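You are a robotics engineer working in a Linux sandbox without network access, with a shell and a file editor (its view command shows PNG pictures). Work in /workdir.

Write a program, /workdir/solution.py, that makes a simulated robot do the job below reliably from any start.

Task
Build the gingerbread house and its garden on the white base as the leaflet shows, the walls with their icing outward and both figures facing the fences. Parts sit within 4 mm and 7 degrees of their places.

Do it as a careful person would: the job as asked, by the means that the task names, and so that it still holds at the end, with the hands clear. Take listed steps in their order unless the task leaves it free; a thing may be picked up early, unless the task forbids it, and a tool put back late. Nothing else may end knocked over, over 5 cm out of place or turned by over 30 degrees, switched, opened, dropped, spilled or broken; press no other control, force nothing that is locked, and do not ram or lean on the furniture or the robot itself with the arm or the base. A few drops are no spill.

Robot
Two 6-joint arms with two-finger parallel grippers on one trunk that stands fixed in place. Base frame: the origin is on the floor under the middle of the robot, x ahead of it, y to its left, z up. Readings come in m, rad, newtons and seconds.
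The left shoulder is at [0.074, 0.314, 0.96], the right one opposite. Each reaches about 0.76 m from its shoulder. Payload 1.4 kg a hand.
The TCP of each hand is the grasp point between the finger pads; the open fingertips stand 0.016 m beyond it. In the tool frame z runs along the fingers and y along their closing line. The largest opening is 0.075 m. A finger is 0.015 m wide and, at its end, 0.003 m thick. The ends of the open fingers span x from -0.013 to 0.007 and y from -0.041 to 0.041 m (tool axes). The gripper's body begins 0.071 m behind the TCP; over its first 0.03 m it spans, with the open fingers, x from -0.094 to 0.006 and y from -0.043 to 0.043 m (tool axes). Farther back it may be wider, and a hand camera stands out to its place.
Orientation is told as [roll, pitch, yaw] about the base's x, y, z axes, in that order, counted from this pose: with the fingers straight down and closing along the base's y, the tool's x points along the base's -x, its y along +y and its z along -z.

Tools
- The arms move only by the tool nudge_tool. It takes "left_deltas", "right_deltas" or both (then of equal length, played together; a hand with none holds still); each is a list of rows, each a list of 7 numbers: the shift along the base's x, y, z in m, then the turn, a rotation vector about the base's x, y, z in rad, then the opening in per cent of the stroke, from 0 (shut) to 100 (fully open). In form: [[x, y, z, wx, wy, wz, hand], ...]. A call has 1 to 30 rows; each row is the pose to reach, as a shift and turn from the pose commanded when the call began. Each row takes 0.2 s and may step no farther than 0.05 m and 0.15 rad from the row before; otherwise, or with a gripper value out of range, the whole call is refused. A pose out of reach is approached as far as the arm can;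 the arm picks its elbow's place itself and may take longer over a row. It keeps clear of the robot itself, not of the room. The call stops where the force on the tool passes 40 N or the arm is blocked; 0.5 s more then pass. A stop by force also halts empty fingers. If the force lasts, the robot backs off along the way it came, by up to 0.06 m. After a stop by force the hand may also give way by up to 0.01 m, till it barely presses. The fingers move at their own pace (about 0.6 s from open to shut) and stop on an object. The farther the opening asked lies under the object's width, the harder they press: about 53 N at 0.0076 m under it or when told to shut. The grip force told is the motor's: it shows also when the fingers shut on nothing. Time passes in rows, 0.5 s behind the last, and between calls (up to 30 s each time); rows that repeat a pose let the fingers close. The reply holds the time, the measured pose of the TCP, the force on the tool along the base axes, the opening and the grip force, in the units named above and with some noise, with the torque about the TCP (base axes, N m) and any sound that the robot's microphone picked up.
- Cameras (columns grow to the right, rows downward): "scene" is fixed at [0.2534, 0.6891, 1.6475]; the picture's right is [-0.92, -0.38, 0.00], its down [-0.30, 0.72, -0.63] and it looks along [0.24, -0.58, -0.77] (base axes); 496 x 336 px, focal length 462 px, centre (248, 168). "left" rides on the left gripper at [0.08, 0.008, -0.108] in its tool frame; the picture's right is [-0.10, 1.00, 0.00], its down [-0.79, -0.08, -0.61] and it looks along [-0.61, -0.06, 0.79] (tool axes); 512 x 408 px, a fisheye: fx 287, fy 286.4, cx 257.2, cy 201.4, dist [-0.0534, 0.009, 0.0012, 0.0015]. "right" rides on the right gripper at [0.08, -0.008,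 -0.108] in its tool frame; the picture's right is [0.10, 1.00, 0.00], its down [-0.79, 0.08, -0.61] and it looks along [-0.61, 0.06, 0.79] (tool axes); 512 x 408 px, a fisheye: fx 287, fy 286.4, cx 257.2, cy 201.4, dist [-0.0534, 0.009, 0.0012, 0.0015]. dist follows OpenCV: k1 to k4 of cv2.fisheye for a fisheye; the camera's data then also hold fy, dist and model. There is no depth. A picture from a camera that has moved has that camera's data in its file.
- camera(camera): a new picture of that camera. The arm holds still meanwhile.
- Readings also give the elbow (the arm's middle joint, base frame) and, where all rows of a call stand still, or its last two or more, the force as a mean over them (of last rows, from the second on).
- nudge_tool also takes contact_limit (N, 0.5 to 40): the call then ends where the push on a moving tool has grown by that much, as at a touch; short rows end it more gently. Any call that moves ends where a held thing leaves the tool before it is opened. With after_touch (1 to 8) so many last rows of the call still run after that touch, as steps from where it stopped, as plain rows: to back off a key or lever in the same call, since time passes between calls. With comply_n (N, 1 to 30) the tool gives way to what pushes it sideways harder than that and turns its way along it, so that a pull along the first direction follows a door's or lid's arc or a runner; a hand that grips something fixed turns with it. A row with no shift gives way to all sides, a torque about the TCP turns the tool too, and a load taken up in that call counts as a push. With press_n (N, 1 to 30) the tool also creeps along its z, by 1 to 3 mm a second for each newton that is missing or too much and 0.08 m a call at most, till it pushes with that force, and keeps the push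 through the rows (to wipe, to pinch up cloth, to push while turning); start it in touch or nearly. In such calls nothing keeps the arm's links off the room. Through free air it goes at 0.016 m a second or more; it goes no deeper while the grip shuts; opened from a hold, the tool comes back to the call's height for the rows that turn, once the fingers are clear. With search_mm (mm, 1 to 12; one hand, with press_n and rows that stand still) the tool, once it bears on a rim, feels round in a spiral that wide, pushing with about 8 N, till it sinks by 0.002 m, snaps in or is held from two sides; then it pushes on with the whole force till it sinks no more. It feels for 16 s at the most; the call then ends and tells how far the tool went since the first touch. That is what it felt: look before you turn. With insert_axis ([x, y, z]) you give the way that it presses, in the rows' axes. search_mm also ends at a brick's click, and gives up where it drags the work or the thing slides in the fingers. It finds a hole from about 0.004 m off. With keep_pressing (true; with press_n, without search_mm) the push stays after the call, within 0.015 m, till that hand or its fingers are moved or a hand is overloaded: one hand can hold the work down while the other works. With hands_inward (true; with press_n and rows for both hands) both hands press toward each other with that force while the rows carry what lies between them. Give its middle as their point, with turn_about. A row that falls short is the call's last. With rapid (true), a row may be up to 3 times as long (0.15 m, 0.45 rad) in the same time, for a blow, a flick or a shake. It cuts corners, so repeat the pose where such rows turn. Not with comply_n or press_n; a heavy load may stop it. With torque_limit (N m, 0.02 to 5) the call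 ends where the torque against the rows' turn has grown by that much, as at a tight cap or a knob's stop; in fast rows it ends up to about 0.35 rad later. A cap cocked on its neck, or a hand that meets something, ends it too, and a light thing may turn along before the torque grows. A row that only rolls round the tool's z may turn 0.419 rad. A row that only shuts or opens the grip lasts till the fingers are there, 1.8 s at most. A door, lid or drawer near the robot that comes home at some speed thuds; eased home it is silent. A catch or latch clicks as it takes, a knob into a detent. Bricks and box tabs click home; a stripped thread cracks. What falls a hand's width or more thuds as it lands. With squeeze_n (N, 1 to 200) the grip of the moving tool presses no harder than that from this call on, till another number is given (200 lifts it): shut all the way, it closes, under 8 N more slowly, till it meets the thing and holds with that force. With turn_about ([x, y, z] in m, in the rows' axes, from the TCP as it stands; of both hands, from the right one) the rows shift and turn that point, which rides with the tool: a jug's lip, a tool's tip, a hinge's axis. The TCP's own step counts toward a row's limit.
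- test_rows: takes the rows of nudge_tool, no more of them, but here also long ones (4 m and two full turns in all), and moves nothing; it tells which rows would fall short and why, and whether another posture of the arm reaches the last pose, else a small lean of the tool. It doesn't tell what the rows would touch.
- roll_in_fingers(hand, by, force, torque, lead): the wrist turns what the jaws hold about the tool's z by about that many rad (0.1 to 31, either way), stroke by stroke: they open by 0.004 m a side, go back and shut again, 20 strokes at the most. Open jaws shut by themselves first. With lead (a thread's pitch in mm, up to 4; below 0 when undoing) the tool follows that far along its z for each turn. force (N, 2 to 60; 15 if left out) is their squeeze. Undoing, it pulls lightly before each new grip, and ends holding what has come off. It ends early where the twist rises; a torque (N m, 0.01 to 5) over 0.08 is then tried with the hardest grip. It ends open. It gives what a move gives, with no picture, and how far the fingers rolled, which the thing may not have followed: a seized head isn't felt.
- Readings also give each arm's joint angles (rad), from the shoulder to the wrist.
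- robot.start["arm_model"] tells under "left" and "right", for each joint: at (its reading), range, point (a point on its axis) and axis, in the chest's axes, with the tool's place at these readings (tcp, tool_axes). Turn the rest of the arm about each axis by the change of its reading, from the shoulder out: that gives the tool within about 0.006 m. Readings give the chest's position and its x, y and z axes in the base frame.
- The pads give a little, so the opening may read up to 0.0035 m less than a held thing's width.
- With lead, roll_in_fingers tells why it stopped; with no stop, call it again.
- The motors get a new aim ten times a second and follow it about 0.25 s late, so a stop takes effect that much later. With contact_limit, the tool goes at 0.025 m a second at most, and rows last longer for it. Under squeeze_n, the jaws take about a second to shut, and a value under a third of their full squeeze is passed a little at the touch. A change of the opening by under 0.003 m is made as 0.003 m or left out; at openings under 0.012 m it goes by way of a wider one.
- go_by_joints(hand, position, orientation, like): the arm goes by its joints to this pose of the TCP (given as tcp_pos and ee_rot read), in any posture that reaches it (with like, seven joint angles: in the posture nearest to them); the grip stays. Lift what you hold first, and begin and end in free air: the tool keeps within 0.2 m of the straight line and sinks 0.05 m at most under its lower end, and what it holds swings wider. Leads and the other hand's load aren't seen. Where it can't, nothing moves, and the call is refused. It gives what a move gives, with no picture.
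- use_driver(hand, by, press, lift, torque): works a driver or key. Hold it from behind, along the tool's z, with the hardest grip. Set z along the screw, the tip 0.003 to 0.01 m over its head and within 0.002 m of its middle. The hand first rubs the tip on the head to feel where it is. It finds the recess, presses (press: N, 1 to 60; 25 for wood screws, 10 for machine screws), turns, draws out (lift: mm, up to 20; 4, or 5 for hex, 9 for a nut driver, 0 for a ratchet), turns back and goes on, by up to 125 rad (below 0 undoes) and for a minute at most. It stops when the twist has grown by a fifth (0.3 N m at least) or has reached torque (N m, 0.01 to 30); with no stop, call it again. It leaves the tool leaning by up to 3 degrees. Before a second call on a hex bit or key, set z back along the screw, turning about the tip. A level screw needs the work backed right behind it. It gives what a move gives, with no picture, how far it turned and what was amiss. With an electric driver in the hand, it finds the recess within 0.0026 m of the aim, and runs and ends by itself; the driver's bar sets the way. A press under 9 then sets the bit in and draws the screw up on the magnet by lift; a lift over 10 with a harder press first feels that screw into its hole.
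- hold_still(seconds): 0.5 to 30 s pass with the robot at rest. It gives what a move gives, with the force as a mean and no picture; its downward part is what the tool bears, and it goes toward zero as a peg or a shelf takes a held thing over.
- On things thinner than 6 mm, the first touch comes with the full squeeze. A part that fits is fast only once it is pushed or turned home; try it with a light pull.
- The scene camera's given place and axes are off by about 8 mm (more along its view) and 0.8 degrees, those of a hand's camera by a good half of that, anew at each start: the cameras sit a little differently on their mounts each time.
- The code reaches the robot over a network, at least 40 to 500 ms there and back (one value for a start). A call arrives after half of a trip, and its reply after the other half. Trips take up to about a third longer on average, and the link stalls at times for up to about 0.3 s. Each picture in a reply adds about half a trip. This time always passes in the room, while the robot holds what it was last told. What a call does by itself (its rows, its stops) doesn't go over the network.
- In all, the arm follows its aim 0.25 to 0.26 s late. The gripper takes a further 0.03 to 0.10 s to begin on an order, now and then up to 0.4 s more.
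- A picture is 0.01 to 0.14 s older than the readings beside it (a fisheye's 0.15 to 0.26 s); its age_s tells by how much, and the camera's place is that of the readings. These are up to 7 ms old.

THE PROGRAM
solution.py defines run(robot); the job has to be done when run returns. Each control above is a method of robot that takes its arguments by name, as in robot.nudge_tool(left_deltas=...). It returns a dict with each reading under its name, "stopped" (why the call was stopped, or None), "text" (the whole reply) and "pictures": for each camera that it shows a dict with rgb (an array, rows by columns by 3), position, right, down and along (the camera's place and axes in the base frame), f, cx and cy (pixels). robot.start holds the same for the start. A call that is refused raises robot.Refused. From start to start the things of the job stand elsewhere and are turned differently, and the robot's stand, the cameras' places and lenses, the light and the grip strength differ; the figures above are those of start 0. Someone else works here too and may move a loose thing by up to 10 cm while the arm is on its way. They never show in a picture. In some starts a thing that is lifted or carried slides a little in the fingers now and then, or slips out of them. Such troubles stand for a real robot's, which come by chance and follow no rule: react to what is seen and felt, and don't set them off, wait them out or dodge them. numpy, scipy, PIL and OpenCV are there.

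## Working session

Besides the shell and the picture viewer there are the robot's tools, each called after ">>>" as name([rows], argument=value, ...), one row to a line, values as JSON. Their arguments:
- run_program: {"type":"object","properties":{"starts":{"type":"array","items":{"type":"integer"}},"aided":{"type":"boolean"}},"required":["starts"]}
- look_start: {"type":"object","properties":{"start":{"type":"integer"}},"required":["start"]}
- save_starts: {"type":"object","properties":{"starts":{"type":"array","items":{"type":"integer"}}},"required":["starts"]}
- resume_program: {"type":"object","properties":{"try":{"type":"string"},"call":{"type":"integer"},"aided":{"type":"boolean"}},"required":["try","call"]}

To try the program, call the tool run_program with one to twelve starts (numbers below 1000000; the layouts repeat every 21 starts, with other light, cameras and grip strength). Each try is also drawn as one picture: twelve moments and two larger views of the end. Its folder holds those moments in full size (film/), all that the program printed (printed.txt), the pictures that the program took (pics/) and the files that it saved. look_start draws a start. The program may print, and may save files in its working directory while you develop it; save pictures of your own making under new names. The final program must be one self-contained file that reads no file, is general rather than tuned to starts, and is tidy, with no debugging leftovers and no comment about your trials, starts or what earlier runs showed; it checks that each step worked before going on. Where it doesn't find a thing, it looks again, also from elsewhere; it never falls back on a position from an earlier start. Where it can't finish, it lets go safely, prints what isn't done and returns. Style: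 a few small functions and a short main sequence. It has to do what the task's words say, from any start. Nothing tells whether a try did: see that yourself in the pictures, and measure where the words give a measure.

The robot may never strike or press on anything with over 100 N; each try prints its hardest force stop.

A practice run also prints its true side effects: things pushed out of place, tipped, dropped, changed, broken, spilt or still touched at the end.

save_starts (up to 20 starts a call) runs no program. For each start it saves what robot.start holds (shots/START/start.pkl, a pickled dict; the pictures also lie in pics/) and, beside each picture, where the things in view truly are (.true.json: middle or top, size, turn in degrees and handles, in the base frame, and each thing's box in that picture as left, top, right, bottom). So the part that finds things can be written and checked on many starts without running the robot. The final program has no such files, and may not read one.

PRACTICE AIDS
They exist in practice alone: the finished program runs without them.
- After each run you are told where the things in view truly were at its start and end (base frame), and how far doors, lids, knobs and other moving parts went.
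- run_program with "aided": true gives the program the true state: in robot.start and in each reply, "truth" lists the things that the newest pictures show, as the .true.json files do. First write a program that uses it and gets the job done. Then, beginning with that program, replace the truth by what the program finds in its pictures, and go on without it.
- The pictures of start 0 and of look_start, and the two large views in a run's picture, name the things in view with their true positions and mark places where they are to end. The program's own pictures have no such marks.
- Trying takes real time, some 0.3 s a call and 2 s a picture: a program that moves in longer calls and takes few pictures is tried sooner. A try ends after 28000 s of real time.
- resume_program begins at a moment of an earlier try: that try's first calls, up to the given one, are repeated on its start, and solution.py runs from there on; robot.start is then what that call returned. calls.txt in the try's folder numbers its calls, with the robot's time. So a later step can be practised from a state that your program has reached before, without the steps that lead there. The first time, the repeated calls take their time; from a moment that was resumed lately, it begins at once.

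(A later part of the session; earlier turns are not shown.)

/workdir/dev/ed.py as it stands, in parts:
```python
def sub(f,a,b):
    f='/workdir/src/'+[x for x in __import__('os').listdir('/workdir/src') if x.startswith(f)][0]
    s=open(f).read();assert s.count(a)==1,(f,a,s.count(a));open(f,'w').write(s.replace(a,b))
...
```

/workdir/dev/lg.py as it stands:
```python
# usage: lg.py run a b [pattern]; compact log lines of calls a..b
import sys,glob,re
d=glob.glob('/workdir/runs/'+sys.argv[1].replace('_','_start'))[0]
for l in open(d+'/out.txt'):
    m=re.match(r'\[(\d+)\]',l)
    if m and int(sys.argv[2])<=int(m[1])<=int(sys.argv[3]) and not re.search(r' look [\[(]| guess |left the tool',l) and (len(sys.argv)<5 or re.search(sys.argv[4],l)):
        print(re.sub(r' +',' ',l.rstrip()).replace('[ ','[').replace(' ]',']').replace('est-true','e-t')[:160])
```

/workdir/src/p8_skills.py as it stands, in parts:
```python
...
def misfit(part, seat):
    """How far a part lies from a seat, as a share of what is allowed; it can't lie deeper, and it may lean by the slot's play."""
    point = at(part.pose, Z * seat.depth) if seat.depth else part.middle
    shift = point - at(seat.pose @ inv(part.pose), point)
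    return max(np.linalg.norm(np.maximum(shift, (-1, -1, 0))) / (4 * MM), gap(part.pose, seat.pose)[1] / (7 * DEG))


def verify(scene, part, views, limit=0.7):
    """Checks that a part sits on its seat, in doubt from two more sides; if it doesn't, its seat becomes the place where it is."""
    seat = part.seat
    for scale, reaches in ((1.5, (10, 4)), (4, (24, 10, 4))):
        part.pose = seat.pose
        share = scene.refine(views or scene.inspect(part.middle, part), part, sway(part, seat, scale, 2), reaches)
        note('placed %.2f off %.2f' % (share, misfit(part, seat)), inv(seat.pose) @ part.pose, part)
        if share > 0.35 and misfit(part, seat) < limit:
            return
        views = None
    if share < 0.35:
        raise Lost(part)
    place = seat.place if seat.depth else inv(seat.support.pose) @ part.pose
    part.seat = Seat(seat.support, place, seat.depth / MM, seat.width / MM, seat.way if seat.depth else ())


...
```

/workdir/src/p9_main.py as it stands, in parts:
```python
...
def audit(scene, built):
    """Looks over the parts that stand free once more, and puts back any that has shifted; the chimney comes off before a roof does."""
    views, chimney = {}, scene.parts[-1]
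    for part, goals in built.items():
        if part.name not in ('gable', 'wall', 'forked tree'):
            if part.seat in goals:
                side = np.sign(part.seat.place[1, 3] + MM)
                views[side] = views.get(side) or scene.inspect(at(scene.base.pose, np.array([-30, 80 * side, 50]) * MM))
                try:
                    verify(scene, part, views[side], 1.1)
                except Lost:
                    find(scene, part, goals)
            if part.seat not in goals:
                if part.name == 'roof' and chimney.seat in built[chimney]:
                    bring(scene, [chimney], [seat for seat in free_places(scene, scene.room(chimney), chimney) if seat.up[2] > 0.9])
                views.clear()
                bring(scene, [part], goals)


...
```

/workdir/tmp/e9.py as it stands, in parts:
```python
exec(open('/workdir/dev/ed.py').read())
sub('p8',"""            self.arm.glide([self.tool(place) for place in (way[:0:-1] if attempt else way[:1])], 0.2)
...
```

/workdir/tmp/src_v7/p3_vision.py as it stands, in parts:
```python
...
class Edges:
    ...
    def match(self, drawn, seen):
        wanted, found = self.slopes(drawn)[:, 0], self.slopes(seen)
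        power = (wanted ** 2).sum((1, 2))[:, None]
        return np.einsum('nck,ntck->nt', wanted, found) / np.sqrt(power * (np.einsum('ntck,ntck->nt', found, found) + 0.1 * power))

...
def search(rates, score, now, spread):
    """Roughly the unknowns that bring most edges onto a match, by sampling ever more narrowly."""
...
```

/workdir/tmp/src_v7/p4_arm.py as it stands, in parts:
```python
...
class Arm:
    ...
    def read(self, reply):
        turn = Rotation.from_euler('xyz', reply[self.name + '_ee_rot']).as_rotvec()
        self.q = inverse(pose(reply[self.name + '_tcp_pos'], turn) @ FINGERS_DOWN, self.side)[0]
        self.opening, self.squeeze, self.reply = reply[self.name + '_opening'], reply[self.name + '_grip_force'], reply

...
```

```bash
cd /workdir && python3 dev/lg.py 045_328 338 380 | cut -c1-170; python3 dev/lg.py 045_324 135 167 | cut -c1-170; python3 dev/lg.py 045_324 234 242 | cut -c1-170
```

```text
[340] placed 0.77 off 0.19 [-0.1 -0.6 -0.5] [-0. -0.2 0.2] | e-t [7.3 7.8 -0.3] yaw 2.2 tilt 40/40
[340] CHECKPOINT put real 1810 cpu 214 clock 974
[340] chimney [0. 0. 25.] l c6.6 tilt 43 camdn lean 0/0 open 56/50 to [35. 0.]
[346] rest 0.63 [-0.8 -0.1 0.] [-0. 0.2 0.3] | e-t [15.2 2.3 0.] yaw 2.7 tilt 0/0
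[348] cage [-2.3 -0.6 -1.9] [0.4 -0. -0.2]
[349] cage [-2.4 -0.7 -1.3] [0.1 -0.1 -0.2]
[350] cage [1. -0.6 0.4] [-0. -0. -0.1]
[351] pinch 56.4 > 29.8 mm 6.5 N 1.0 s
[352] lifted 29.8 mm 6.7 N
[357] hold 0.37 0.57 6.9 N [-6.1 0.9 2.4] [0.4 -1.7 -0.1] | e-t [0.6 7.3 1.1] yaw 4.4 tilt 2/1
[357] stance 0.1 > 0.4 lean 0
[361] hold 0.31 0.36 7.1 N [-6. 0.9 -1.1] [0.4 -1.9 -0.1] | e-t [1.3 7.2 -2.9] yaw 3.8 tilt 0/1
[361] hover [-0.7 -0.8 1.1] [-0.1 -0.2 -0.2]
[361] stance 0.4 > 0.0 lean 0
[366] hold 0.35 0.41 7.1 N [-5.9 0.9 -1.1] [0.4 -1.9 -0.1] | e-t [0.6 6.8 -2.1] yaw 4.0 tilt 0/1
[366] hover [-0.5 0.9 3.9] [-0.2 0.2 -0.]
[367] again [3.2 -0.5 4.3] [-0.6 -0.5 0.]
[369] again [-1.4 0.8 0.7] [-0.4 -0. 0.2]
[371] home [-0.5 1.1 1.7] [-0.3 -0.1 0.]
[375] placed 0.49 off 0.67 [2.2 0.1 0.1] [-0. 1.3 -0.1] | e-t [4.9 7.4 0.1] yaw 2.0 tilt 1/0
[375] CHECKPOINT put real 2026 cpu 245 clock 1078
[375] forked tree [0. -12. 54.] r c5.6 tilt 50 camdn lean 0/-12 open 27/30 to [40. -114.]
[136] hold 0.62 4.8 N [-2.2 -2.4 -1.7] [-2.2 0.3 0.4] | e-t [14. 2.4 -1.2] yaw 1.7 tilt 10/10
[136] down [-1.9 -0.5 6.6] [-2. 1.1 -0.1]
[137] home [-3.2 -1.1 7.1] [-1.9 1. -0.2]
[144] placed 0.51 off 0.20 [0.9 -0.3 -1.4] [-0.2 -0.5 -0.5] | e-t [13.3 2. -1.4] yaw 1.6 tilt 1/0
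[144] CHECKPOINT put real 709 cpu 78 clock 378
[144] gable [0. 0. 80.] r c5.6 tilt 59 camdn lean 0/12 open 27/34 to [84. 0.]
[150] rest 0.52 [-0.1 -0.9 -1.1] [-0. 0.3 -0.1] | e-t [14.6 2.8 -1.1] yaw 2.1 tilt 0/0
[152] cage [0.9 -0.9 -0.7] [0.5 0.3 -0.1]
[153] pinch 27.0 > 6.7 mm 4.4 N 1.0 s
[154] lifted 6.7 mm 3.5 N
[159] hold 0.56 0.62 4.0 N [-1.3 -3.3 1.] [-0.3 0.3 0.9] | e-t [14.1 6.7 -0.4] yaw 3.2 tilt 11/11
[159] stance 2.1 > 2.8 lean 9
[164] hold 0.56 3.9 N [-1.2 -3.6 2.] [-0.6 0.3 0.9] | e-t [14. 7.4 -0.9] yaw 3.3 tilt 9/9
[164] hover [2.7 2.9 16.7] [-0.4 -0.3 -0.1]
[164] stance 2.8 > 2.1 lean 12
[167] hold 0.49 4.1 N [-1.3 -3.3 3.] [-0.7 0.3 0.9] | e-t [12.5 7. -0.7] yaw 3.5 tilt 12/12
[167] hover [1.3 2.6 15.3] [0.1 -0.3 0.]
[167] stance 2.1 > 2.1 lean 12
[234] hold 0.50 4.1 N [-2. 3.1 3.4] [4.3 0.6 0.7] | e-t [14.3 6.9 -1.1] yaw 2.7 tilt 11/11
[234] down [-0.7 0.3 7.8] [0.1 1.6 0.4]
[235] home [-2. -0.5 9.1] [0.4 1.8 0.1]
[242] placed 0.48 off 0.16 [-0.6 0.4 -1.1] [0.1 0.3 0.] | e-t [15.3 8.1 -1.1] yaw 2.4 tilt 0/0
[242] CHECKPOINT put real 1307 cpu 129 clock 675
[242] gable [0. 0. 80.] l c10.6 tilt 59 camdn lean -21/0 open 38/27 to [-14. 0.]
```

```bash
cd /workdir && cat > tmp/a1.py <<'EOF'
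import glob,re,collections
import numpy as np
A=[];P=collections.defaultdict(list)
for d in sorted(glob.glob('/workdir/runs/04[2345]_*')):
    try: L=open(d+'/out.txt').read().split('\n')
    except: continue
    audit=False;kind=None
    for l in L:
        if 'AUDIT' in l: audit=True
        m=re.match(r'\[\d+\] ([a-z ]+) \[',l)
        if m and m[1] in('gable','wall','roof','chimney','forked tree','pointed tree','figure','fence','stick'): kind=m[1]
        m=re.search(r'placed ([\d.]+) off ([\d.]+)',l)
        if m:
            s,o=float(m[1]),float(m[2])
            if audit:
                A.append((s,o))
                if o>0.62 and s>0.35: print(d[-12:],re.sub(' +',' ',l)[:120])
            else: P[kind].append((s,o))
A=np.array(A);print(len(A),(A[:,1]>0.62).sum())
for k,v in P.items():
    v=np.array(v);print(k,len(v),'share<.35',(v[:,0]<=.35).sum(),'>.5',(v[:,1]>.5).sum(),'>.7',(v[:,1]>.7).sum())
EOF
python3 tmp/a1.py; grep -h SCORE runs/04[2345]_*/out.txt | python3 -c "
import sys,re,collections,numpy as np
D=collections.defaultdict(list)
for l in sys.stdin:
    for k,a in re.findall(r'(\w{3}) ([\d.]+)/',l): D[k].append(float(a))
for k,v in D.items(): print(k,len(v),np.sort(v)[-7:])"
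```

```text
042_start256 [564] placed 0.83 off 1.02 [ 3.8 -0.7 -1.1] [-0.2 0.4 0.1] | est-true [-6.4 -9.8 -0.8] yaw -2.0 tilt 40/40
042_start256 [570] placed 0.81 off 0.81 [ 2.7 -1.1 -1.3] [-0.5 0.2 -0.3] | est-true [ -6.5 -10.3 -0.7] yaw -2.3 tilt 40/40
042_start264 [668] placed 0.80 off 0.67 [ 2.6 -0.2 -0.6] [-0. 0.1 0.1] | est-true [ 3.5 6.9 -0.7] yaw 0.6 tilt 40/40
042_start268 [671] placed 0.85 off 0.70 [ 1.6 1.3 -2.1] [0.3 0.1 0.1] | est-true [-9.1 4.2 -1.1] yaw 2.0 tilt 40/40
042_start271 [644] placed 0.57 off 0.74 [ 0.7 -0.7 -0.9] [-0.1 1.6 0.1] | est-true [ -3.3 -13.9 -1.2] yaw 0.5 tilt 2/0
042_start271 [644] placed 0.73 off 0.68 [ 0.4 -1.3 2.3] [-0.4 1.5 0.3] | est-true [ -3.4 -17.8 2.1] yaw 0.7 tilt 2/0
043_start275 [600] placed 0.87 off 0.65 [-2.3 0.9 -0.7] [ 0.1 -0.1 0.1] | est-true [ 7.8 15.6 -0.3] yaw 2.9 tilt 40/40
043_start276 [698] placed 0.90 off 0.64 [-2.3 -0.6 -0.5] [-0.2 -0.6 -0. ] | est-true [ 0.5 3.4 -0.3] yaw 1.0 tilt 40/40
043_start283 [695] placed 0.86 off 0.68 [-1.8 -1.1 -1.8] [ 0.1 -0.1 -0.1] | est-true [ 3.1 -12.2 -0.9] yaw 0.0 tilt 40/40
043_start286 [610] placed 0.64 off 0.81 [ 2.8 -1.2 0.1] [ 0.4 0.5 -0.2] | est-true [8.5 4.9 0.1] yaw 2.8 tilt 1/0
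043_start288 [588] placed 0.63 off 0.80 [ 0.4 -1.8 -0.6] [ 0.9 -1. -0.2] | est-true [-0.7 3.7 -0.9] yaw -0.0 tilt 1/0
043_start288 [588] placed 0.58 off 0.63 [ 2.5 0.4 -0.4] [-0.2 -0.1 0.1] | est-true [-1.9 5.8 -0.4] yaw 0.3 tilt 0/0
043_start291 [663] placed 0.79 off 0.65 [-1.6 -1.2 -1.6] [ 0.3 -0. -0.3] | est-true [ -4.2 -10.6 -0.7] yaw -0.7 tilt 40/40
044_start301 [620] placed 0.71 off 0.67 [-2.6 -0.8 0. ] [ 0.4 0.3 -0.3] | est-true [-11.8 -5.6 0. ] yaw -0.3 tilt 1/0
044_start306 [749] placed 0.77 off 0.96 [-3.8 0.1 0.1] [-0.8 -0.1 0.4] | est-true [ 1.9 13.5 0.1] yaw 1.6 tilt 1/0
044_start308 [602] placed 0.87 off 0.68 [ 2.7 0.3 -1.4] [ 0.1 -0.1 -0. ] | est-true [12.3 -1.8 -1.6] yaw 1.0 tilt 40/40
044_start308 [607] placed 0.65 off 0.70 [ 2.9 -0.4 -0. ] [-0.3 -0.4 0.4] | est-true [11.7 -2.3 -0. ] yaw 1.3 tilt 0/0
044_start313 [647] placed 0.51 off 1.60 [ 1. -1. -0.9] [0.8 3.6 0.7] | est-true [ 2. -8. -1.2] yaw 1.3 tilt 4/0
045_start317 [609] placed 0.89 off 0.63 [-1.3 1.4 -1.7] [ 0.1 -0.1 0.1] | est-true [ 0.7 12.5 -0.7] yaw 2.9 tilt 40/40
045_start318 [599] placed 0.58 off 0.69 [2.4 1.1 0.1] [ 0.1 0.5 -1. ] | est-true [-2.6 -4. 0.1] yaw -0.4 tilt 1/0
045_start325 [770] placed 0.91 off 0.70 [-1.6 -1.7 -1.5] [-0.2 -0.1 -0.1] | est-true [ 6.2 -7.6 -0.4] yaw -0.1 tilt 40/40
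045_start328 [620] placed 0.68 off 1.09 [ 4.2 -0.2 0.1] [ 0.3 0.4 -0.7] | est-true [6.3 7.5 0.1] yaw 2.2 tilt 1/0
045_start333 [635] placed 0.55 off 0.67 [-0.1 -0.7 -1.3] [ 1.4 -0.3 -0. ] | est-true [ 0.1 -6.7 -1.6] yaw -0.4 tilt 1/0
045_start334 [570] placed 0.86 off 0.78 [-2.6 -1.1 -1.4] [-0.4 -0.1 -0.1] | est-true [ -1.2 -10.1 -0.7] yaw 0.5 tilt 40/40
361 29
chimney 86 share<.35 4 >.5 32 >.7 18
gable 129 share<.35 2 >.5 11 >.7 2
wall 134 share<.35 0 >.5 9 >.7 5
roof 112 share<.35 0 >.5 15 >.7 5
forked tree 41 share<.35 0 >.5 3 >.7 0
pointed tree 42 share<.35 0 >.5 1 >.7 0
figure 76 share<.35 0 >.5 2 >.7 0
stick 38 share<.35 0 >.5 0 >.7 0
fence 80 share<.35 4 >.5 0 >.7 0
gab 92 [3.5 3.5 3.5 3.5 3.6 3.6 3.6]
wal 88 [ 1.4  1.6  1.7  2.5  3.3 16.1 18.4]
roo 82 [2.4 2.4 2.5 2.5 2.7 3.1 3.2]
chi 40 [2.4 3.  3.  3.1 3.1 4.1 4.2]
for 40 [1.1 1.1 1.1 1.2 1.2 1.5 2. ]
poi 38 [1.1 1.1 1.1 1.2 1.2 1.5 2. ]
fig 76 [1.2 1.2 1.2 1.3 1.3 1.4 1.4]
sti 38 [1.5 1.5 1.5 1.5 1.5 1.5 1.8]
fen 76 [1.3 1.4 1.4 1.4 1.4 1.4 1.8]
```

```bash
cd /workdir && python3 dev/lg.py 045_333 45 125 'gable|hover|stir|down|hold|deeper|MISHAP' | cut -c1-130; echo; python3 dev/lg.py 045_325 112 185 'gable|hover|down|deeper|MISHAP|stance' | cut -c1-130; echo;  python3 dev/lg.py 045_331 170 215 'wall|hover|down|hold|deeper|MISHAP|stance' | cut -c1-130
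```

```text
[60] hold 0.31 0.37 3.7 N [0.5 -1.1 1.3] [-0.1 0.1 -0.5] | e-t [1.6 -5.3 -0.5] yaw -0.7 tilt 0/0
[63] hold 0.38 0.39 3.7 N [0.4 -0.8 0.3] [0.4 0.2 -0.6] | e-t [1.7 -5. -1.6] yaw -0.8 tilt 0/0
[66] hold 0.37 0.42 3.7 N [0.4 -1.4 0.2] [0.1 0.2 -0.6] | e-t [1.5 -4.6 -1.6] yaw -0.8 tilt 0/0
[70] hold 0.49 3.9 N [0.5 -1.3 0.2] [0.2 0.3 -0.6] | e-t [1.6 -5. -1.7] yaw -1.1 tilt 0/0
[70] hover [-0.8 -1.5 16.3] [0.1 0.1 0.3]
[71] stir [-1.8 0.2 1.9] [-0.1 0.1 0.2]
[71] stir [-1.8 0.2 1.9] [-0.1 0.1 0.2]
[73] hold 0.56 4.4 N [0.9 -1.5 0.3] [-0. 0. -0.4] | e-t [1.7 -4.7 -1.] yaw -1.1 tilt 0/0
[73] down [-0.7 -1.2 2.] [-0.3 -0.1 0.4]
[78] gable [0. 0. 94.] r c4.1 tilt 70 camdn lean 0/0 open 27/27 to [84. 0.]
[96] hold 0.75 0.70 3.6 N [-0.6 -6.2 4.8] [-1.7 0.1 -0.1] | e-t [0.2 -7. -1.1] yaw 0.1 tilt 2/2
[100] hold 0.69 3.9 N [-0.6 4.7 4.8] [4.9 0.1 -0.] | e-t [0.6 -7. -1.4] yaw -0.3 tilt 7/7
[100] hover [0.1 12.5 8.] [6.6 -0.2 -0.1]
[104] hold 0.66 3.6 N [-0.4 6.2 5.4] [5.7 -0. -0.1] | e-t [0.1 -6.8 -0.2] yaw -0.5 tilt 1/1
[104] hover [0.7 2.7 16.8] [0.7 -0.5 -0.3]
[105] MISHAP the gable does not go into its place
[105] gable [0. 3. 89.] r c17.3 tilt 75 camdn lean 0/0 open 26/26 to [-60. 56.]
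[111] hold 0.53 0.56 4.2 N [-0.8 5.9 6.9] [5.4 0.3 -0.3] | e-t [-0.6 -6.5 0.3] yaw -0.5 tilt 0/0
[116] hold 0.63 3.9 N [-0.5 5.8 6.1] [5.5 0.1 -0.2] | e-t [-0.7 -6.2 -0.2] yaw -0.1 tilt 0/0
[116] hover [-1.1 2.6 3.8] [0.2 0. 0.3]
[119] hold 0.64 3.6 N [-0.5 6.1 6.4] [5.6 -0. -0.1] | e-t [-0.8 -6.4 0.5] yaw -0.2 tilt 0/0
[119] hover [-0.3 0.9 4.5] [0.2 0.1 0.2]
[124] gable [0. 0. 94.] r c6.0 tilt 70 camdn lean 0/0 open 27/27 to [84. 0.]

[129] gable [0. -30. 70.] l c9.6 tilt 9 camup lean -12/15 open 27/34 to [84. 0.]
[150] stance 4.0 > 5.1 lean 18
[154] hover [-2.1 0.2 18.6] [0.1 0. -0.1]
[154] stance 5.1 > 5.6 lean 18
[157] hover [1. 0.7 20.8] [-0. -0. 0.1]
[166] deeper [-2.7 1.7 10.] [2.9 0.6 -0.6]
[169] down [-2.6 1.9 10.1] [3.2 0.6 -0.7]
[169] stance 5.6 > 11.0 lean 18
[170] MISHAP the gable does not go into its place
[170] gable [1. -26. 67.] l c11.2 tilt 6 camup lean 3/3 open 26/26 to [20. 245.]
[182] stance 0.4 > 0.5 lean 3

[182] hold 0.77 0.78 3.2 N [0.7 -0. 0.4] [-0.7 0.2 -0.6] | e-t [-6.3 -2.7 0.6] yaw 2.2 tilt 35/34
[182] stance 8.4 > 14.1 lean 18
[189] hold 0.90 3.5 N [0.9 -1.7 -0.4] [-2. 0. -0.6] | e-t [-5.9 -2.2 0.] yaw 2.0 tilt 17/17
[189] hover [1.8 -0.6 14.4] [-1.1 -0.8 0.5]
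[189] stance 14.1 > 15.9 lean 21
[193] MISHAP the wall does not go into its place
[193] wall [-1. -31. 51.] l c17.4 tilt 37 camdn lean 0/0 open 26/26 to [-90. 245.]
[200] hold 0.45 0.46 3.8 N [0.5 -1.9 -1.1] [-2.4 0.2 -0.5] | e-t [-16.1 -5.5 -1.2] yaw 1.8 tilt 1/0
[200] stance 0.0 > 0.0 lean 0.0
[204] hold 0.34 0.32 3.7 N [0.6 -1.6 -1.1] [-2.3 0.2 -0.5] | e-t [-16.1 -5.1 -0.6] yaw 1.7 tilt 0/0
[204] hover [0.3 -0.1 15.4] [-0.2 -0. -0.2]
[207] hold 0.39 0.35 4.1 N [1.1 -0.8 -1.3] [-1.9 -0.1 -0.7] | e-t [-17. -5.5 -1.2] yaw 1.6 tilt 0/0
[207] down [0.3 0.5 3.8] [0.2 -0.2 -0.3]
[214] wall [0. 0. 52.] l c17.5 tilt 20 camdn lean 0/0 open 27/27 to [-90. 245.]
```

```bash
cd /workdir && cat > tmp/e10.py <<'EOF'
exec(open('/workdir/dev/ed.py').read())
sub('p8',"for scale, reaches in ((1.5, (10, 4)), (4, (24, 10, 4))):","for scale, reaches, allowed in ((1.5, (10, 4), 0.75 * limit), (4, (24, 10, 4), limit)):")
sub('p8',"if share > 0.35 and misfit(part, seat) < limit:","if share > 0.35 and misfit(part, seat) < allowed:")
sub('p9',"verify(scene, part, views[side], 1.1)","verify(scene, part, views[side], 0.8 if part is chimney else 0.95)")
EOF
python3 tmp/e10.py; cat tmp/s1.py; grep -c "" /dev/null; grep -H "is lost" runs/0{3,4}*/out.txt | cut -c6-80; cat src/p2_model.py
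```

```text
# real losses: a stop 'left the tool' with no squeeze after it
import pickle,glob,numpy as np,re
np.set_printoptions(precision=3,suppress=True,linewidth=200)
for d in sorted(glob.glob('/workdir/runs/0[34]*')):
    try: SH,LOG=pickle.load(open(d+'/log.pkl','rb'))
    except Exception: continue
    out=open(d+'/out.txt').read().split('\n');prev={}
    for n,kw,r in LOG:
        k=[a for a in kw if 'deltas' in a]
        if not k: continue
        h=k[0][:-7]
        if r['stopped'] and 'left the tool' in r['stopped'] and r[h+'_grip_force']<1.0 and h in prev and prev[h][h+'_grip_force']>2:
            cur=[l for l in out if re.match(r'\[\d+\] [a-z ]+ \[.*cam',l) and int(l[1:l.index(']')])<n]
            print(d[-12:],n,cur[-1][:22] if cur else '',r['stopped'][11:17],'of',len(kw[k[0]]),'t %.0f'%r['clock'],'from',np.array(prev[h][h+'_tcp_pos']),'to',np.array(r[h+'_tcp_pos']),'open',r[h+'_opening'],prev[h][h+'_opening'],'F',r[h+'_grip_force'])
        prev[h]=r
0
032_start11/out.txt:[454] LOST the wall is lost
035_start11/out.txt:[166] MISHAP the roof is lost
036_start210/out.txt:[446] MISHAP the chimney is lost
036_start215/out.txt:<run_path>.Lost: the wall is lost
036_start217/out.txt:[488] MISHAP the fence is lost
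036_start218/out.txt:[531] TROUBLE the stick is lost
036_start219/out.txt:[142] MISHAP the gable is lost
036_start223/out.txt:[112] MISHAP the gable is lost
036_start229/out.txt:[95] MISHAP the gable is lost
039_start215/out.txt:[448] MISHAP the chimney is lost
039_start215/out.txt:[465] MISHAP the chimney is lost
039_start215/out.txt:[474] MISHAP the chimney is lost
039_start215/out.txt:[483] MISHAP the chimney is lost
039_start219/out.txt:[406] MISHAP the wall is lost
040_start236/out.txt:[176] MISHAP the wall is lost
040_start243/out.txt:[526] MISHAP the gable is lost
040_start246/out.txt:[248] MISHAP the wall is lost
040_start247/out.txt:[147] MISHAP the gable is lost
040_start249/out.txt:[151] MISHAP the wall is lost
042_start257/out.txt:[482] MISHAP the chimney is lost
042_start269/out.txt:[516] MISHAP the pointed tree is lost
043_start291/out.txt:[355] MISHAP the roof is lost
044_start306/out.txt:[356] MISHAP the roof is lost
044_start307/out.txt:[313] MISHAP the wall is lost
044_start308/out.txt:[184] MISHAP the wall is lost
045_start315/out.txt:[321] MISHAP the roof is lost
045_start320/out.txt:[418] MISHAP the chimney is lost
045_start327/out.txt:[362] MISHAP the chimney is lost


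# ---------------------------------------------------------------- shapes (drawn in mm; colours relative to the base's white)

WHITE, HOLE, BLUE, WOOD = (1, 1, 1), (.27, .27, .27), (.45, .48, .52), (.58, .44, .29)
DOUGH, GREEN, PINK, COCOA = (.73, .45, .25), (.32, .54, .27), (.82, .56, .58), (.38, .25, .21)
RED, YELLOW, GREY = (.7, .15, .14), (.8, .58, .12), (.3, .3, .31)
BASE_TOP, RACK_TOP, GROOVE, THICK = 22, 10, 14, 7


def box(x, y, dx, dy):
    return np.array([(-1, -1), (1, -1), (1, 1), (-1, 1)]) * (dx / 2, dy / 2) + (x, y)


def disc(x, y, radius, corners=12):
    angles = np.arange(corners) * 2 * np.pi / corners
    return np.c_[np.cos(angles), np.sin(angles)] * radius + (x, y)


def mirrored(half):
    """A whole outline from its right half, listed from the foot up."""
    return np.array(half + [(-a, b) for a, b in half[::-1] if a], float)


def level(outline, z):
    return np.c_[outline, np.full(len(outline), z)]


def upright(outline, x):
    return np.c_[np.full(len(outline), x), outline]


class Face:
    """A flat polygon, counter-clockwise from outside, possibly with holes."""

    def __init__(self, corners, colour, holes=()):
        self.colour = np.array(colour, np.float32)
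        self.normal = unit(np.cross(corners, np.roll(corners, -1, 0)).sum(0))
        self.loops = [np.vstack([np.linspace(a, b, int(np.linalg.norm(b - a) / 12) + 1, endpoint=False)
                                 for a, b in zip(loop, np.roll(loop, -1, 0))]) * MM for loop in (corners, *holes)]


def loft(low, high, colour, lid=None):
    sides = zip(low, np.roll(low, -1, 0), np.roll(high, -1, 0), high)
    return [Face(low[::-1], colour), Face(high, lid or colour)] + [Face(np.array(side), colour) for side in sides]


def block(outline, z0, z1, colour, lid=None):
    return loft(level(outline, z0), level(outline, z1), colour, lid)


def plate(outline, colour, icing, sides=(-1,)):
    """A part that stands in the y-z plane, with its icing toward -x or on both sides."""
    return (loft(upright(outline, -THICK / 2), upright(outline, THICK / 2), colour)
            + [Face(upright(patch, side * (THICK / 2 + 0.4 + 0.03 * i))[::side], tint) for i, (patch, tint) in enumerate(icing) for side in sides])


def stroke(a, b, width=2.0):
    side = unit(np.array([b[1] - a[1], a[0] - b[0]])) * width / 2
    return np.array([a + side, b + side, b - side, a - side])


def slotted(outline, top, slots, colour, bevel):
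    """A slab with slots (x, y, length along x, length along y) whose rims are bevelled."""
    inside = outline + 4 * np.sign(outline.mean(0) - outline)
    layers = [Face(level(edge, z), colour, [level(box(x, y, dx + wider, dy + wider), z) for x, y, dx, dy in slots])
              for edge, z, wider in ((outline, top, 2 * bevel), (inside, top - bevel, 0))]
    return block(outline, 0, top, colour)[2:] + layers + [Face(level(inside, top - bevel - 0.2), np.multiply(colour, HOLE))]


def outline_points(faces):
    return np.vstack([loop for face in faces for loop in face.loops])


def skin(faces, spacing=7 * MM):
    """Points spread over the faces of a thing."""
    points = [outline_points(faces)]
    for loop in (face.loops[0] for face in faces):
        points += [loop + (loop.mean(0) - loop) * share for share in (0.25, 0.5, 0.75)]
    points = np.vstack(points)
    return points[np.unique(np.round(points / spacing), axis=0, return_index=True)[1]]


class Body:
    """A rigid thing with a pose in the robot's base frame."""

    def __init__(self, name, faces, place):
        self.name, self.faces, self.pose, self.points = name, faces, place, outline_points(faces)
        self.foot, self.seat, self.mishaps = self.points[self.points[:, 2] < 1 * MM], None, 0

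    @property
    def middle(self):
        return at(self.pose, (self.points.min(0) + self.points.max(0)) / 2)


OUTLINES = {
    'gable': mirrored([(52, 0), (52, 40.5), (71.5, 63.7), (66, 68.3), (59.4, 60.4), (0, 110)]),
    'wall': box(0, 32, 91, 64),
    'figure': mirrored([(17, 0), (17, 14), (12, 39), (25, 39), (25, 50), (5, 50), (10, 56), (10, 63), (6, 68.5), (0, 70)]),
    'fence': mirrored([(33, 0), (33, 33), (26.4, 39.5), (19.8, 33), (13.2, 39.5), (6.6, 33), (0, 39.5)]),
    'forked tree': mirrored([(18, 0), (18, 17), (32.5, 17), (16.4, 48), (25.4, 48), (8, 80), (5.5, 80), (4, 78), (4, 44)]),
    'pointed tree': mirrored([(4, 44), (4, 0), (18, 0), (18, 17), (32.5, 17), (16.4, 48), (25.4, 48), (0, 93.5)]),
}
RINGS = [0, *range(8, 63, 6), 70]
CHIMNEY = mirrored([(0, 11.4), (14.3, 0), (14.3, 36.5)])
DOOR = mirrored([(13, 17), (13, 44.5), (11.3, 51), (6.5, 55.8), (0, 57.5)])
WAVE = np.c_[np.linspace(-60.5, 60.5, 37), 2.8 * np.cos(np.linspace(0, 12 * np.pi, 37))]
WAVES = [np.vstack([WAVE + (0, y - 1.1), WAVE[::-1] + (0, y + 1.1)]) * s for y in (16, 30.3) for s in (1, -1)]
GARLANDS = [(stroke((8 * s, z), (y * s, z - 5.5)), WHITE) for s in (1, -1) for y, z in ((27, 25), (21, 56))]
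SHAPES = {
    'gable': plate(OUTLINES['gable'], DOUGH, [(stroke((2 * s, 101.7), (54 * s, 57.6)), WHITE) for s in (1, -1)]
                   + [(disc(0, 78.8, 10), WHITE), (disc(0, 78.8, 8), DOUGH), (disc(0, 78.8, 6.5), RED)]
                   + [(disc(32 * s, 38, 4.8), GREEN) for s in (1, -1)] + [(stroke(a, b), WHITE) for a, b in zip(DOOR, DOOR[1:])]),
    'wall': plate(OUTLINES['wall'], DOUGH, [(box(21 * s, 39.5, 24, 26), WHITE) for s in (1, -1)]
                  + [(box(21 * s + y, 39.5 + z, 9, 10), YELLOW) for s in (1, -1) for y in (5.5, -5.5) for z in (6, -6)]),
    'figure': plate(OUTLINES['figure'], DOUGH, [(stroke((19 * s, 39.5), (19 * s, 48.5)), WHITE) for s in (1, -1)]
                    + [(stroke((0, 26.3), (13.5 * s, 19.3)), WHITE) for s in (1, -1)] + [(disc(0, z, 2.6), RED) for z in (34, 42.5)]
                    + [(disc(3.7 * s, 63, 1.5), WHITE) for s in (1, -1)]),
    'fence': plate(OUTLINES['fence'], PINK, [(stroke((-30, z), (30, z), 1.6), WHITE) for z in (20.4, 29)], (-1, 1)),
    'forked tree': plate(OUTLINES['forked tree'], GREEN, GARLANDS),
    'pointed tree': plate(OUTLINES['pointed tree'], GREEN, GARLANDS),
    'stick': [face for i, (low, high) in enumerate(zip(RINGS, RINGS[1:])) for face in block(disc(0, 0, 6), low, high, (WHITE, RED)[i % 2])],
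    'roof': block(box(0, 0, 130, 76), 0, THICK, DOUGH) + block(disc(0, 0, 10), THICK, 17, RED)
            + loft(level(disc(0, 0, 10), 17), level(disc(0, 0, 6.5), 24), RED) + [Face(level(wave, THICK + 0.6), WHITE) for wave in WAVES]
            + [Face(level(disc(x * s, 0, 6.2), THICK + 0.8), tint) for x, tint in ((28.3, YELLOW), (50.3, GREEN)) for s in (1, -1)],
    'chimney': loft(upright(CHIMNEY, -12.3), upright(CHIMNEY, 12.3), COCOA) + block(box(0, 0, 26, 30), 36.5, 40, (1.35,) * 3, WHITE),
}
BASE_SLOTS = [(84.5, 0, 8, 106), (-14.5, 0, 8, 106), (35, 44.5, 99, 8), (35, -44.5, 99, 8), (40, -114, 8, 38), (40, -114, 38, 8),
              (0, 112, 8, 36), (-45, -114, 8, 36), (-90, 52, 8, 68), (-90, -52, 8, 68), (-85, 120, 13.5, 13.5)]
BASE = slotted(box(0, 0, 220, 300), BASE_TOP, BASE_SLOTS, WHITE, 1.2)
RACKED = [('gable', 75, 245), ('gable', 20, 245), ('wall', -35, 245), ('wall', -90, 245), ('figure', -150, 203), ('figure', -150, 287),
          ('fence', -180, 55), ('fence', -180, -55), ('forked tree', -180, -165), ('pointed tree', -180, -268), ('stick', -110, -285)]
RACK_SLOTS = [(x, y, 10, 3 + 2 * abs(OUTLINES[kind][OUTLINES[kind][:, 1] == 0, 0]).max()) for kind, x, y in RACKED[:-1]]
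BOARD = (block(box(-40, 0, 360, 660), -12, 0, BLUE) + slotted(box(-39, 245, 272, 150), RACK_TOP, RACK_SLOTS[:6], WOOD, 0.1)
         + slotted(box(-180, -100, 40, 410), RACK_TOP, RACK_SLOTS[6:], WOOD, 0.1) + block(disc(-110, -285, 15), 0, 16, WOOD))
TABLE = block(box(-15, 50, 430, 790), -40, -12, WOOD)


def finger(side):
    """A finger of the shut hand in the tool's frame, from its sections (z, far x, inner y, outer y)."""
    sections = [level(box((far + 6.5) / 2, side * (inner + outer) / 2, 6.5 - far, outer - inner), z)
                for z, far, inner, outer in ((-71, -93, 2.5, 24), (-57, -93, 2.5, 24), (-35, -50, 1.7, 17.5), (-10, -28, 0.8, 7), (15, -6, 0, 2))]
    return [face for a, b in zip(sections, sections[1:]) for face in loft(a, b, GREY)]


FINGERS = [finger(1), finger(-1)]
PALM = block(box(-44, 0, 100, 86), -90, -63, GREY) + block(disc(-44, 0, 30), -200, -90, GREY) + block(box(-80, 0, 24, 44), -122, -90, GREY)
CUBE = block(box(0, 0, 70, 70), -35, 35, GREY)
CAMERA = block(box(35, 0, 100, 22), -122, -110, GREY) + block(box(88, 0, 32, 44), -130, -96, GREY)
```

```bash
cd /workdir && python3 tmp/s1.py | cut -c1-190; for r in 045_315:321 045_320:418 045_327:362 044_308:184 044_306:356 042_269:516; do n=${r#*:}; echo "== $r"; python3 dev/lg.py ${r%:*} $((n-8)) $((n+16)) 'cam|pinch|lifted|rest|MISHAP|in slot|guess 0.[6-9]' | cut -c1-150; done
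```

```text
/035_start11 166 [156] roof [ 0.  0. 18 row 6  of 6 t 428 from [ 0.566 -0.234  0.773] to [ 0.565 -0.233  0.799] open 0.0179 0.0187 F 0.1
038_start226 72  row 5  of 5 t 194 from [0.468 0.023 0.788] to [0.439 0.019 0.792] open 0.0127 0.0162 F 0.0
039_start219 406 [363] wall [ 0. 16. 52 row 4  of 10 t 1175 from [ 0.612 -0.053  0.835] to [ 0.614 -0.052  0.847] open 0.0059 0.0105 F 0.0
040_start249 151 [142] wall [ 0.  0. 52 row 6  of 7 t 412 from [0.421 0.19  0.815] to [0.423 0.19  0.853] open 0.0059 0.0066 F 0.1
043_start291 354 [343] roof [ 0.  0. 19 row 6  of 6 t 929 from [ 0.595 -0.297  0.777] to [ 0.593 -0.298  0.8  ] open 0.0179 0.0187 F 0.1
044_start307 312 [309] wall [ 1. 17. 50 row 14 of 20 t 1002 from [0.517 0.269 0.989] to [0.518 0.311 0.886] open 0.006 0.0067 F 0.1
044_start308 183 [175] wall [-0.  1. 55 row 10 of 11 t 566 from [0.421 0.247 0.839] to [0.42  0.246 0.834] open 0.0061 0.0067 F 0.0
== 045_315:321
[314] rest 0.83 [0.1 -0.3 0.4] [-0.9 -0.4 -0.] | e-t [0.2 11.1 -0.] yaw 0.6 tilt 0/0
[317] pinch 40.0 > 18.7 mm 3.5 N 1.3 s
[318] lifted 18.6 mm 3.8 N
[321] MISHAP the roof is lost
[327] roof [0. 0. 18.] r c3.7 tilt 36 camdn lean 0/0 open 40/40 to [35. -30.]
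[332] rest 0.90 [0. -0.9 0.4] [0.1 -0.1 -0.1] | e-t [1.8 10.8 -0.2] yaw 0.7 tilt 0/0
[335] pinch 40.0 > 18.7 mm 3.4 N 1.4 s
[336] lifted 18.6 mm 3.8 N
== 045_320:418
[412] chimney [0. 0. 25.] r c4.3 tilt 72 camdn lean 0/0 open 46/46 to [35. 0.]
[418] rest 0.25 [-1. 0.9 0.1] [-0.3 0.7 0.5] | e-t [-1.3 -4. 0.1] yaw 0.0 tilt 1/0
[418] MISHAP the chimney is lost
[427] chimney [0. 0. 25.] r c4.5 tilt 72 camdn lean 0/0 open 46/46 to [35. 0.]
[432] rest 0.31 [-1.7 1. 0.] [0.2 0.1 0.4] | e-t [-2.5 -4.1 -0.3] yaw -1.9 tilt 0/0
== 045_327:362
[356] chimney [7. 0. 11.] r c12.8 tilt136 camdn lean 0/0 open 62/50 to [-85. 26.]
[362] rest 0.22 [-0. 0.6 -0.2] [0.1 0. -0.] | e-t [1.5 13.5 1.7] yaw -19.6 tilt 90/90
[362] MISHAP the chimney is lost
== 044_308:184
[184] MISHAP the wall is lost
[191] in slot 0.84 [0. -1.2 -0.4] [-0.3 5.5 0.1] | e-t [7.7 -3.2 -0.5] yaw 1.0 tilt 6/5
[191] wall [0. 0. 52.] l c4.1 tilt 29 camdn lean 0/-3 open 27/25 to [35. 44.]
[196] rest 0.55 [0.2 -1.3 -0.5] [-0.3 5.7 0.] | e-t [7.4 -3.1 -0.6] yaw 0.9 tilt 6/5
[199] pinch 27.0 > 6.7 mm 3.8 N 1.1 s
[200] lifted 6.7 mm 4.3 N
== 044_306:356
[350] roof [0. 0. 18.] r c3.0 tilt 3 camdn lean 0/0 open 40/40 to [35. -30.]
[356] rest 0.21 [-0.8 -8.8 0.3] [0.2 0.1 2.6] | e-t [-10. 33.5 -0.4] yaw 1.2 tilt 0/0
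[356] MISHAP the roof is lost
[361] roof [0. 0. 18.] r c3.0 tilt 4 camdn lean 0/0 open 40/40 to [35. -30.]
[367] rest 0.95 [-0.2 0.1 -0.8] [-0.6 -0.3 0.] | e-t [4.7 13.7 -0.5] yaw 0.9 tilt 0/0
[372] pinch 40.0 > 18.6 mm 3.8 N 1.1 s
== 042_269:516
[516] MISHAP the pointed tree is lost
[524] in slot 0.09 [0.5 -1. -0.] [-0. 2.4 0.2] | e-t [19.9 -17.2 17.7] yaw -19.6 tilt 2/103
```

```bash
cd /workdir && cp -r src tmp/src_v8 && sed -n '/^def showing/,/^def [a-z_]*(/p;/^def loose/,/^def fit/p' src/p3_vision.py | head -60; sed -n '/^def fit/,/^class /p' src/p3_vision.py; cat dev/m7.py; sed -n 1,66p dev/harness.py; python3 dev/lg.py 044_307 305 340 | cut -c1-170 | tail -22
```

```text
def showing(bodies, eye, target):
    """How many dots of the first body would show in a small picture taken from the eye toward the target."""
    along = unit(target - eye)
    right = unit(np.cross(along, X + 0.3 * Y))
    view = View(dict(position=eye, right=right, down=np.cross(along, right), along=along, f=70, cx=24, cy=24, rgb=np.zeros((48, 48, 3))))
    return (render(view, bodies)[2] == 0).sum()


def sample(image, pixels):
def loose(things, frame, shifts, turns):
    """A freedom: the things may move together by about so many mm along and degrees about the frame's axes."""
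    sizes = np.r_[np.broadcast_to(shifts, 3) * MM, np.broadcast_to(turns, 3) * DEG]
    steps = np.diag(sizes)[sizes > 0] * 1e-3
    return dict.fromkeys(things, motion_of(frame @ pose(steps[:, :3], steps[:, 3:]) @ inv(frame)).T * 1e3)


def search(rates, score, now, spread):
    """Roughly the unknowns that bring most edges onto a match, by sampling ever more narrowly."""
    luck, middle = np.random.default_rng(0), score.shape[1] // 2
    some = luck.permutation(len(score))[:500]
    rates, reward = rates[some] / Edges.STEP, np.maximum(score[some], 0) ** 3
    mean, cover = now, np.eye(len(now)) * spread ** 2
    for blur in middle * np.geomspace(0.12, 1.2 / middle, 12):
        soft = np.pad(gaussian_filter1d(reward, blur, 1), ((0, 0), (1, 1)), constant_values=reward.mean())
        trials = np.vstack([mean, luck.multivariate_normal(mean, cover, 600, method='cholesky')])
        shifts = np.clip((trials - now) @ rates.T + middle + 1.5, 0, soft.shape[1] - 1).astype(int)
        merit = soft[np.arange(len(some)), shifts].sum(1) - 0.1 * (trials ** 2).sum(1)
        best = trials[np.argsort(-merit)[:40]]
        cover = 0.25 * cover + 0.75 * (best - mean).T @ (best - mean) / len(best)
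        mean = best[:15].mean(0)
    return mean


def settle(rates, score, now, guess):
    """Least squares on the nearest matches; gives the unknowns, their covariance and which edges agree."""
    shifts, rows = (np.arange(score.shape[1]) - score.shape[1] // 2) * Edges.STEP, np.arange(len(score))
    for width in (3, 2, 1.5, 1, 1, 0.8):
        expected = rates @ (guess - now)
        k = np.clip((score - 0.15 * ((shifts - expected[:, None]) / width) ** 2).argmax(1), 1, len(shifts) - 2)
        for _ in range(2):
            k = np.clip(k + np.argmax([score[rows, k + d] for d in (-1, 0, 1)], 0) - 1, 1, len(shifts) - 2)
        before, peak, after = (score[rows, k + d] for d in (-1, 0, 1))
        found = shifts[k] + Edges.STEP * np.clip((after - before) / np.maximum(4 * peak - 2 * before - 2 * after, 1e-6), -1, 1)
        weight = np.clip((peak - 0.4) / 0.4, 0, 1) / (1 + ((found - expected) / width) ** 2) ** 2 / 1.5 ** 2
        cover = np.linalg.inv(np.eye(len(now)) + rates.T * weight @ rates)
        guess = cover @ (rates.T * weight @ (found + rates @ now))
    return guess, cover, (peak > 0.55) & (abs(found - rates @ (guess - now)) < 1.3)


def fit(views, bodies, masks, freedoms, reaches=(14, 4)):
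def fit(views, bodies, masks, freedoms, reaches=(14, 4)):
    """Moves views and bodies till the drawing matches the pictures; masks only hide things.

    A freedom maps things to their motions, one column for each unknown of unit spread.
    Gives each freedom's unknowns with their covariance, and for each body how many edge points agree, of how many.
    """
    ends = np.cumsum([0] + [next(iter(freedom.values())).shape[1] for freedom in freedoms])
    basis = collections.defaultdict(lambda: np.zeros((6, ends[-1])))
    for freedom, a, b in zip(freedoms, ends, ends[1:]):
        for thing, motions in freedom.items():
            basis[thing][:, a:b] = motions
    now = np.zeros(ends[-1])
    for reach in reaches:
        edges = [e for e in (Edges(view, bodies, masks + view.masks, reach) for view in views) if len(e.owner)]
        if not edges:
            raise Trouble('nothing of the kit is in view')
        rates = np.vstack([np.einsum('ni,nik->nk', np.c_[e.slope, np.cross(e.points - PIVOT, e.slope)],
                                     np.array([basis[body] for body in bodies])[e.owner] - basis[e.view]) for e in edges])
        score, owner = np.vstack([e.score for e in edges]), np.concatenate([e.owner for e in edges])
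        guess = search(rates, score, now, reach / reaches[0]) if reach > 5 else now
        guess, cover, agree = settle(rates, score, now, guess)
        for thing, motions in basis.items():
            thing.pose = twist(motions @ (guess - now)) @ thing.pose
        now = guess
    return ([(now[a:b], cover[a:b, a:b]) for a, b in zip(ends, ends[1:])],
            {body: np.array([agree[owner == i].sum(), (owner == i).sum()]) for i, body in enumerate(bodies)})


# ---------------------------------------------------------------- finding things by their colours

class Chart:
def run(robot):
    robot=begin(robot,39)
    try:
        S=restore('/workdir/runs/032_start11/ck_39.pkl');done=[]
        for p in S.parts: p.faces=SHAPES[p.name]
        for kind,goals in leaflet(S.base)[:7]:
            try: done.append(bring(S,[p for p in S.parts if p.name==kind and p not in done],goals))
            except Trouble as e:
                say('TROUBLE',e)
                if any(a.part for a in S.arms): break
    except Exception: say(traceback.format_exc())
    finally: finish()
# dev harness: appended to the sources; logs, checkpoints, overlays
import pickle,time,sys,os,traceback,json
np.set_printoptions(precision=1,suppress=True,linewidth=220)
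class Spy:
    def __init__(s,robot,n=0): s.robot=robot;s.start=robot.start;s.Refused=robot.Refused;s.n=n;s.truth={};s.truths=[];s.log=[]
    def __getattr__(s,k):
        f=getattr(s.robot,k)
        def g(**kw):
            s.n+=1;r=f(**kw)
            if k=='camera': s.truth=r.get('truth');s.truths.append(s.truth)
            else: s.log.append((s.n,kw,{a:b for a,b in r.items() if a not in('pictures','truth')}))
            if r.get('stopped'): say('STOPPED',r['stopped'])
            return r
        return g
OUT=None;SPY=None;T0=time.time()
def say(*a):
    print('[%d]'%SPY.n,*a,file=OUT,flush=True)
def six(t): return '%s %s'%(t[:3,3]*1e3,rotvec(t)/DEG)
NAMES={'roof':'roof panel','forked tree':'forked','pointed tree':'pointed'}
def note(tag,t=None,part=None):
    e=''
    if part is not None:
        P=outline_points(part.faces);c=at(part.pose,(P.min(0)+P.max(0))/2);tr=truth(NAMES.get(part.name,part.name),c)
        if tr: e='| est-true %s yaw %.1f tilt %.0f/%s'%((c-tr['centre'])*1e3,(np.degrees(np.arctan2(part.pose[1,0],part.pose[0,0]))-tr['yaw']+45)%90-45,np.degrees(np.arccos(min(1,part.pose[2,2]))),tr['tilt'])
    say(' ',tag,six(t) if t is not None else '',e)
def truth(name,near):
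    tr=SPY.truth;tr=tr.get('things',tr) if isinstance(tr,dict) else tr
    c=[t for t in tr or [] if name in t['name']]
    return min(c,key=lambda t:np.linalg.norm(np.array(t['centre'])-near)) if c else None
def strip(scene):
    for a in scene.arms: a.robot=None;a.reply={k:v for k,v in a.reply.items() if k not in('pictures','truth')}
class Pk(pickle.Pickler):
    def persistent_id(s,o):
        if isinstance(o,type) and o.__name__ in('Arm','Scene','Seat','Body','View','Face') and globals().get(o.__name__) is o: return 'c'+o.__name__
        if isinstance(o,Spy): return 'spy'
        if isinstance(o,list):
            for k,v in dict(SHAPES,board=BOARD,base=BASE,table=TABLE).items():
                if o is v: return 'f'+k
class Un(pickle.Unpickler):
    def persistent_load(s,p): return SPY if p=='spy' else globals()[p[1:]] if p[0]=='c' else dict(SHAPES,board=BOARD,base=BASE,table=TABLE)[p[1:]]
def checkpoint(scene,tag):
    for a in scene.arms: a.reply={k:v for k,v in a.reply.items() if k not in('pictures','truth')}
    with open('ck_%d.pkl'%SPY.n,'wb') as f: Pk(f).dump(scene)
    say('CHECKPOINT',tag,'real %.0f cpu %.0f clock %.0f'%(time.time()-T0,time.process_time(),max(a.reply['clock'] for a in scene.arms)))
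def restore(f):
    scene=Un(open(f,'rb')).load()
    for b in scene.parts+[scene.board,scene.base]: b.points=outline_points(b.faces);b.mishaps=getattr(b,'mishaps',0);b.foot=b.points[b.points[:,2]<1*MM]
    for a in scene.arms:
        if not hasattr(a,'friction'): a.friction,a.droop=np.array([5, 15, 10, 9, 9.5, 8]) * 1e-3, np.array([0, -3.5, -6, 0, 0, 0]) * 1e-3
    return scene
SHOTS=[]
_fit=fit
def fit(views,bodies,masks,freedoms,reaches=(14,4)):
    r=_fit(views,bodies,masks,freedoms,reaches)
    for v in views:
        if not hasattr(v,'n'): v.n=SPY.n
        SHOTS.append((v.n,v.pose.copy(),[(b.name,b.pose.copy()) for b in bodies+masks],[m.pose.copy() for m in v.masks],{b.name:a for b,a in r[1].items() if b.name in('base','board')}))
    return r
def begin(robot,n=0):
    global OUT,SPY
    OUT=open('out.txt','w');SPY=Spy(robot,n);return SPY
def finish():
    pickle.dump((SHOTS,SPY.log),open('log.pkl','wb'));say('END real %.0f cpu %.0f'%(time.time()-T0,time.process_time()))
def desc(l):
    if l.source is None: l=l._replace(source=l.target)
    g=l.grip;return str((at(g,Z*PAD)*1e3).round())+' %s c%.1f tilt%3d cam%s lean %d/%d open %d/%d to %s'%(l.arm.name[0],l.cost,np.degrees(np.arccos(np.clip(-g[2,2],-1,1))),'dn' if g[2,0]<0 else 'up',round(l.source.lean/DEG),round(l.target.lean/DEG),l.source.opening/MM,l.target.opening/MM,(l.target.seat.place[:2,3]*1e3).round())
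[306] hold 0.51 4.0 N [-1.2 1.2 1.5] [2.4 0.1 -0.3] | e-t [8.4 3.9 1.5] yaw 2.5 tilt 2/1
[306] hover [-1.8 1.1 17.5] [1.9 0.3 0.4]
[306] stance 1.6 > inf lean None
[309] MISHAP the wall does not go into its place
[309] CHECKPOINT put real 1936 cpu 203 clock 982
[309] wall [1. 17. 50.] l c7.3 tilt 27 camdn lean 0/0 open 26/26 to [-90. 245.]
[313] MISHAP the wall is lost
[319] in slot 0.28 [-0.6 1. 0.4] [-0.2 4.8 -0.1] | e-t [8.4 3.2 -11.7] yaw 2.7 tilt 5/0
```

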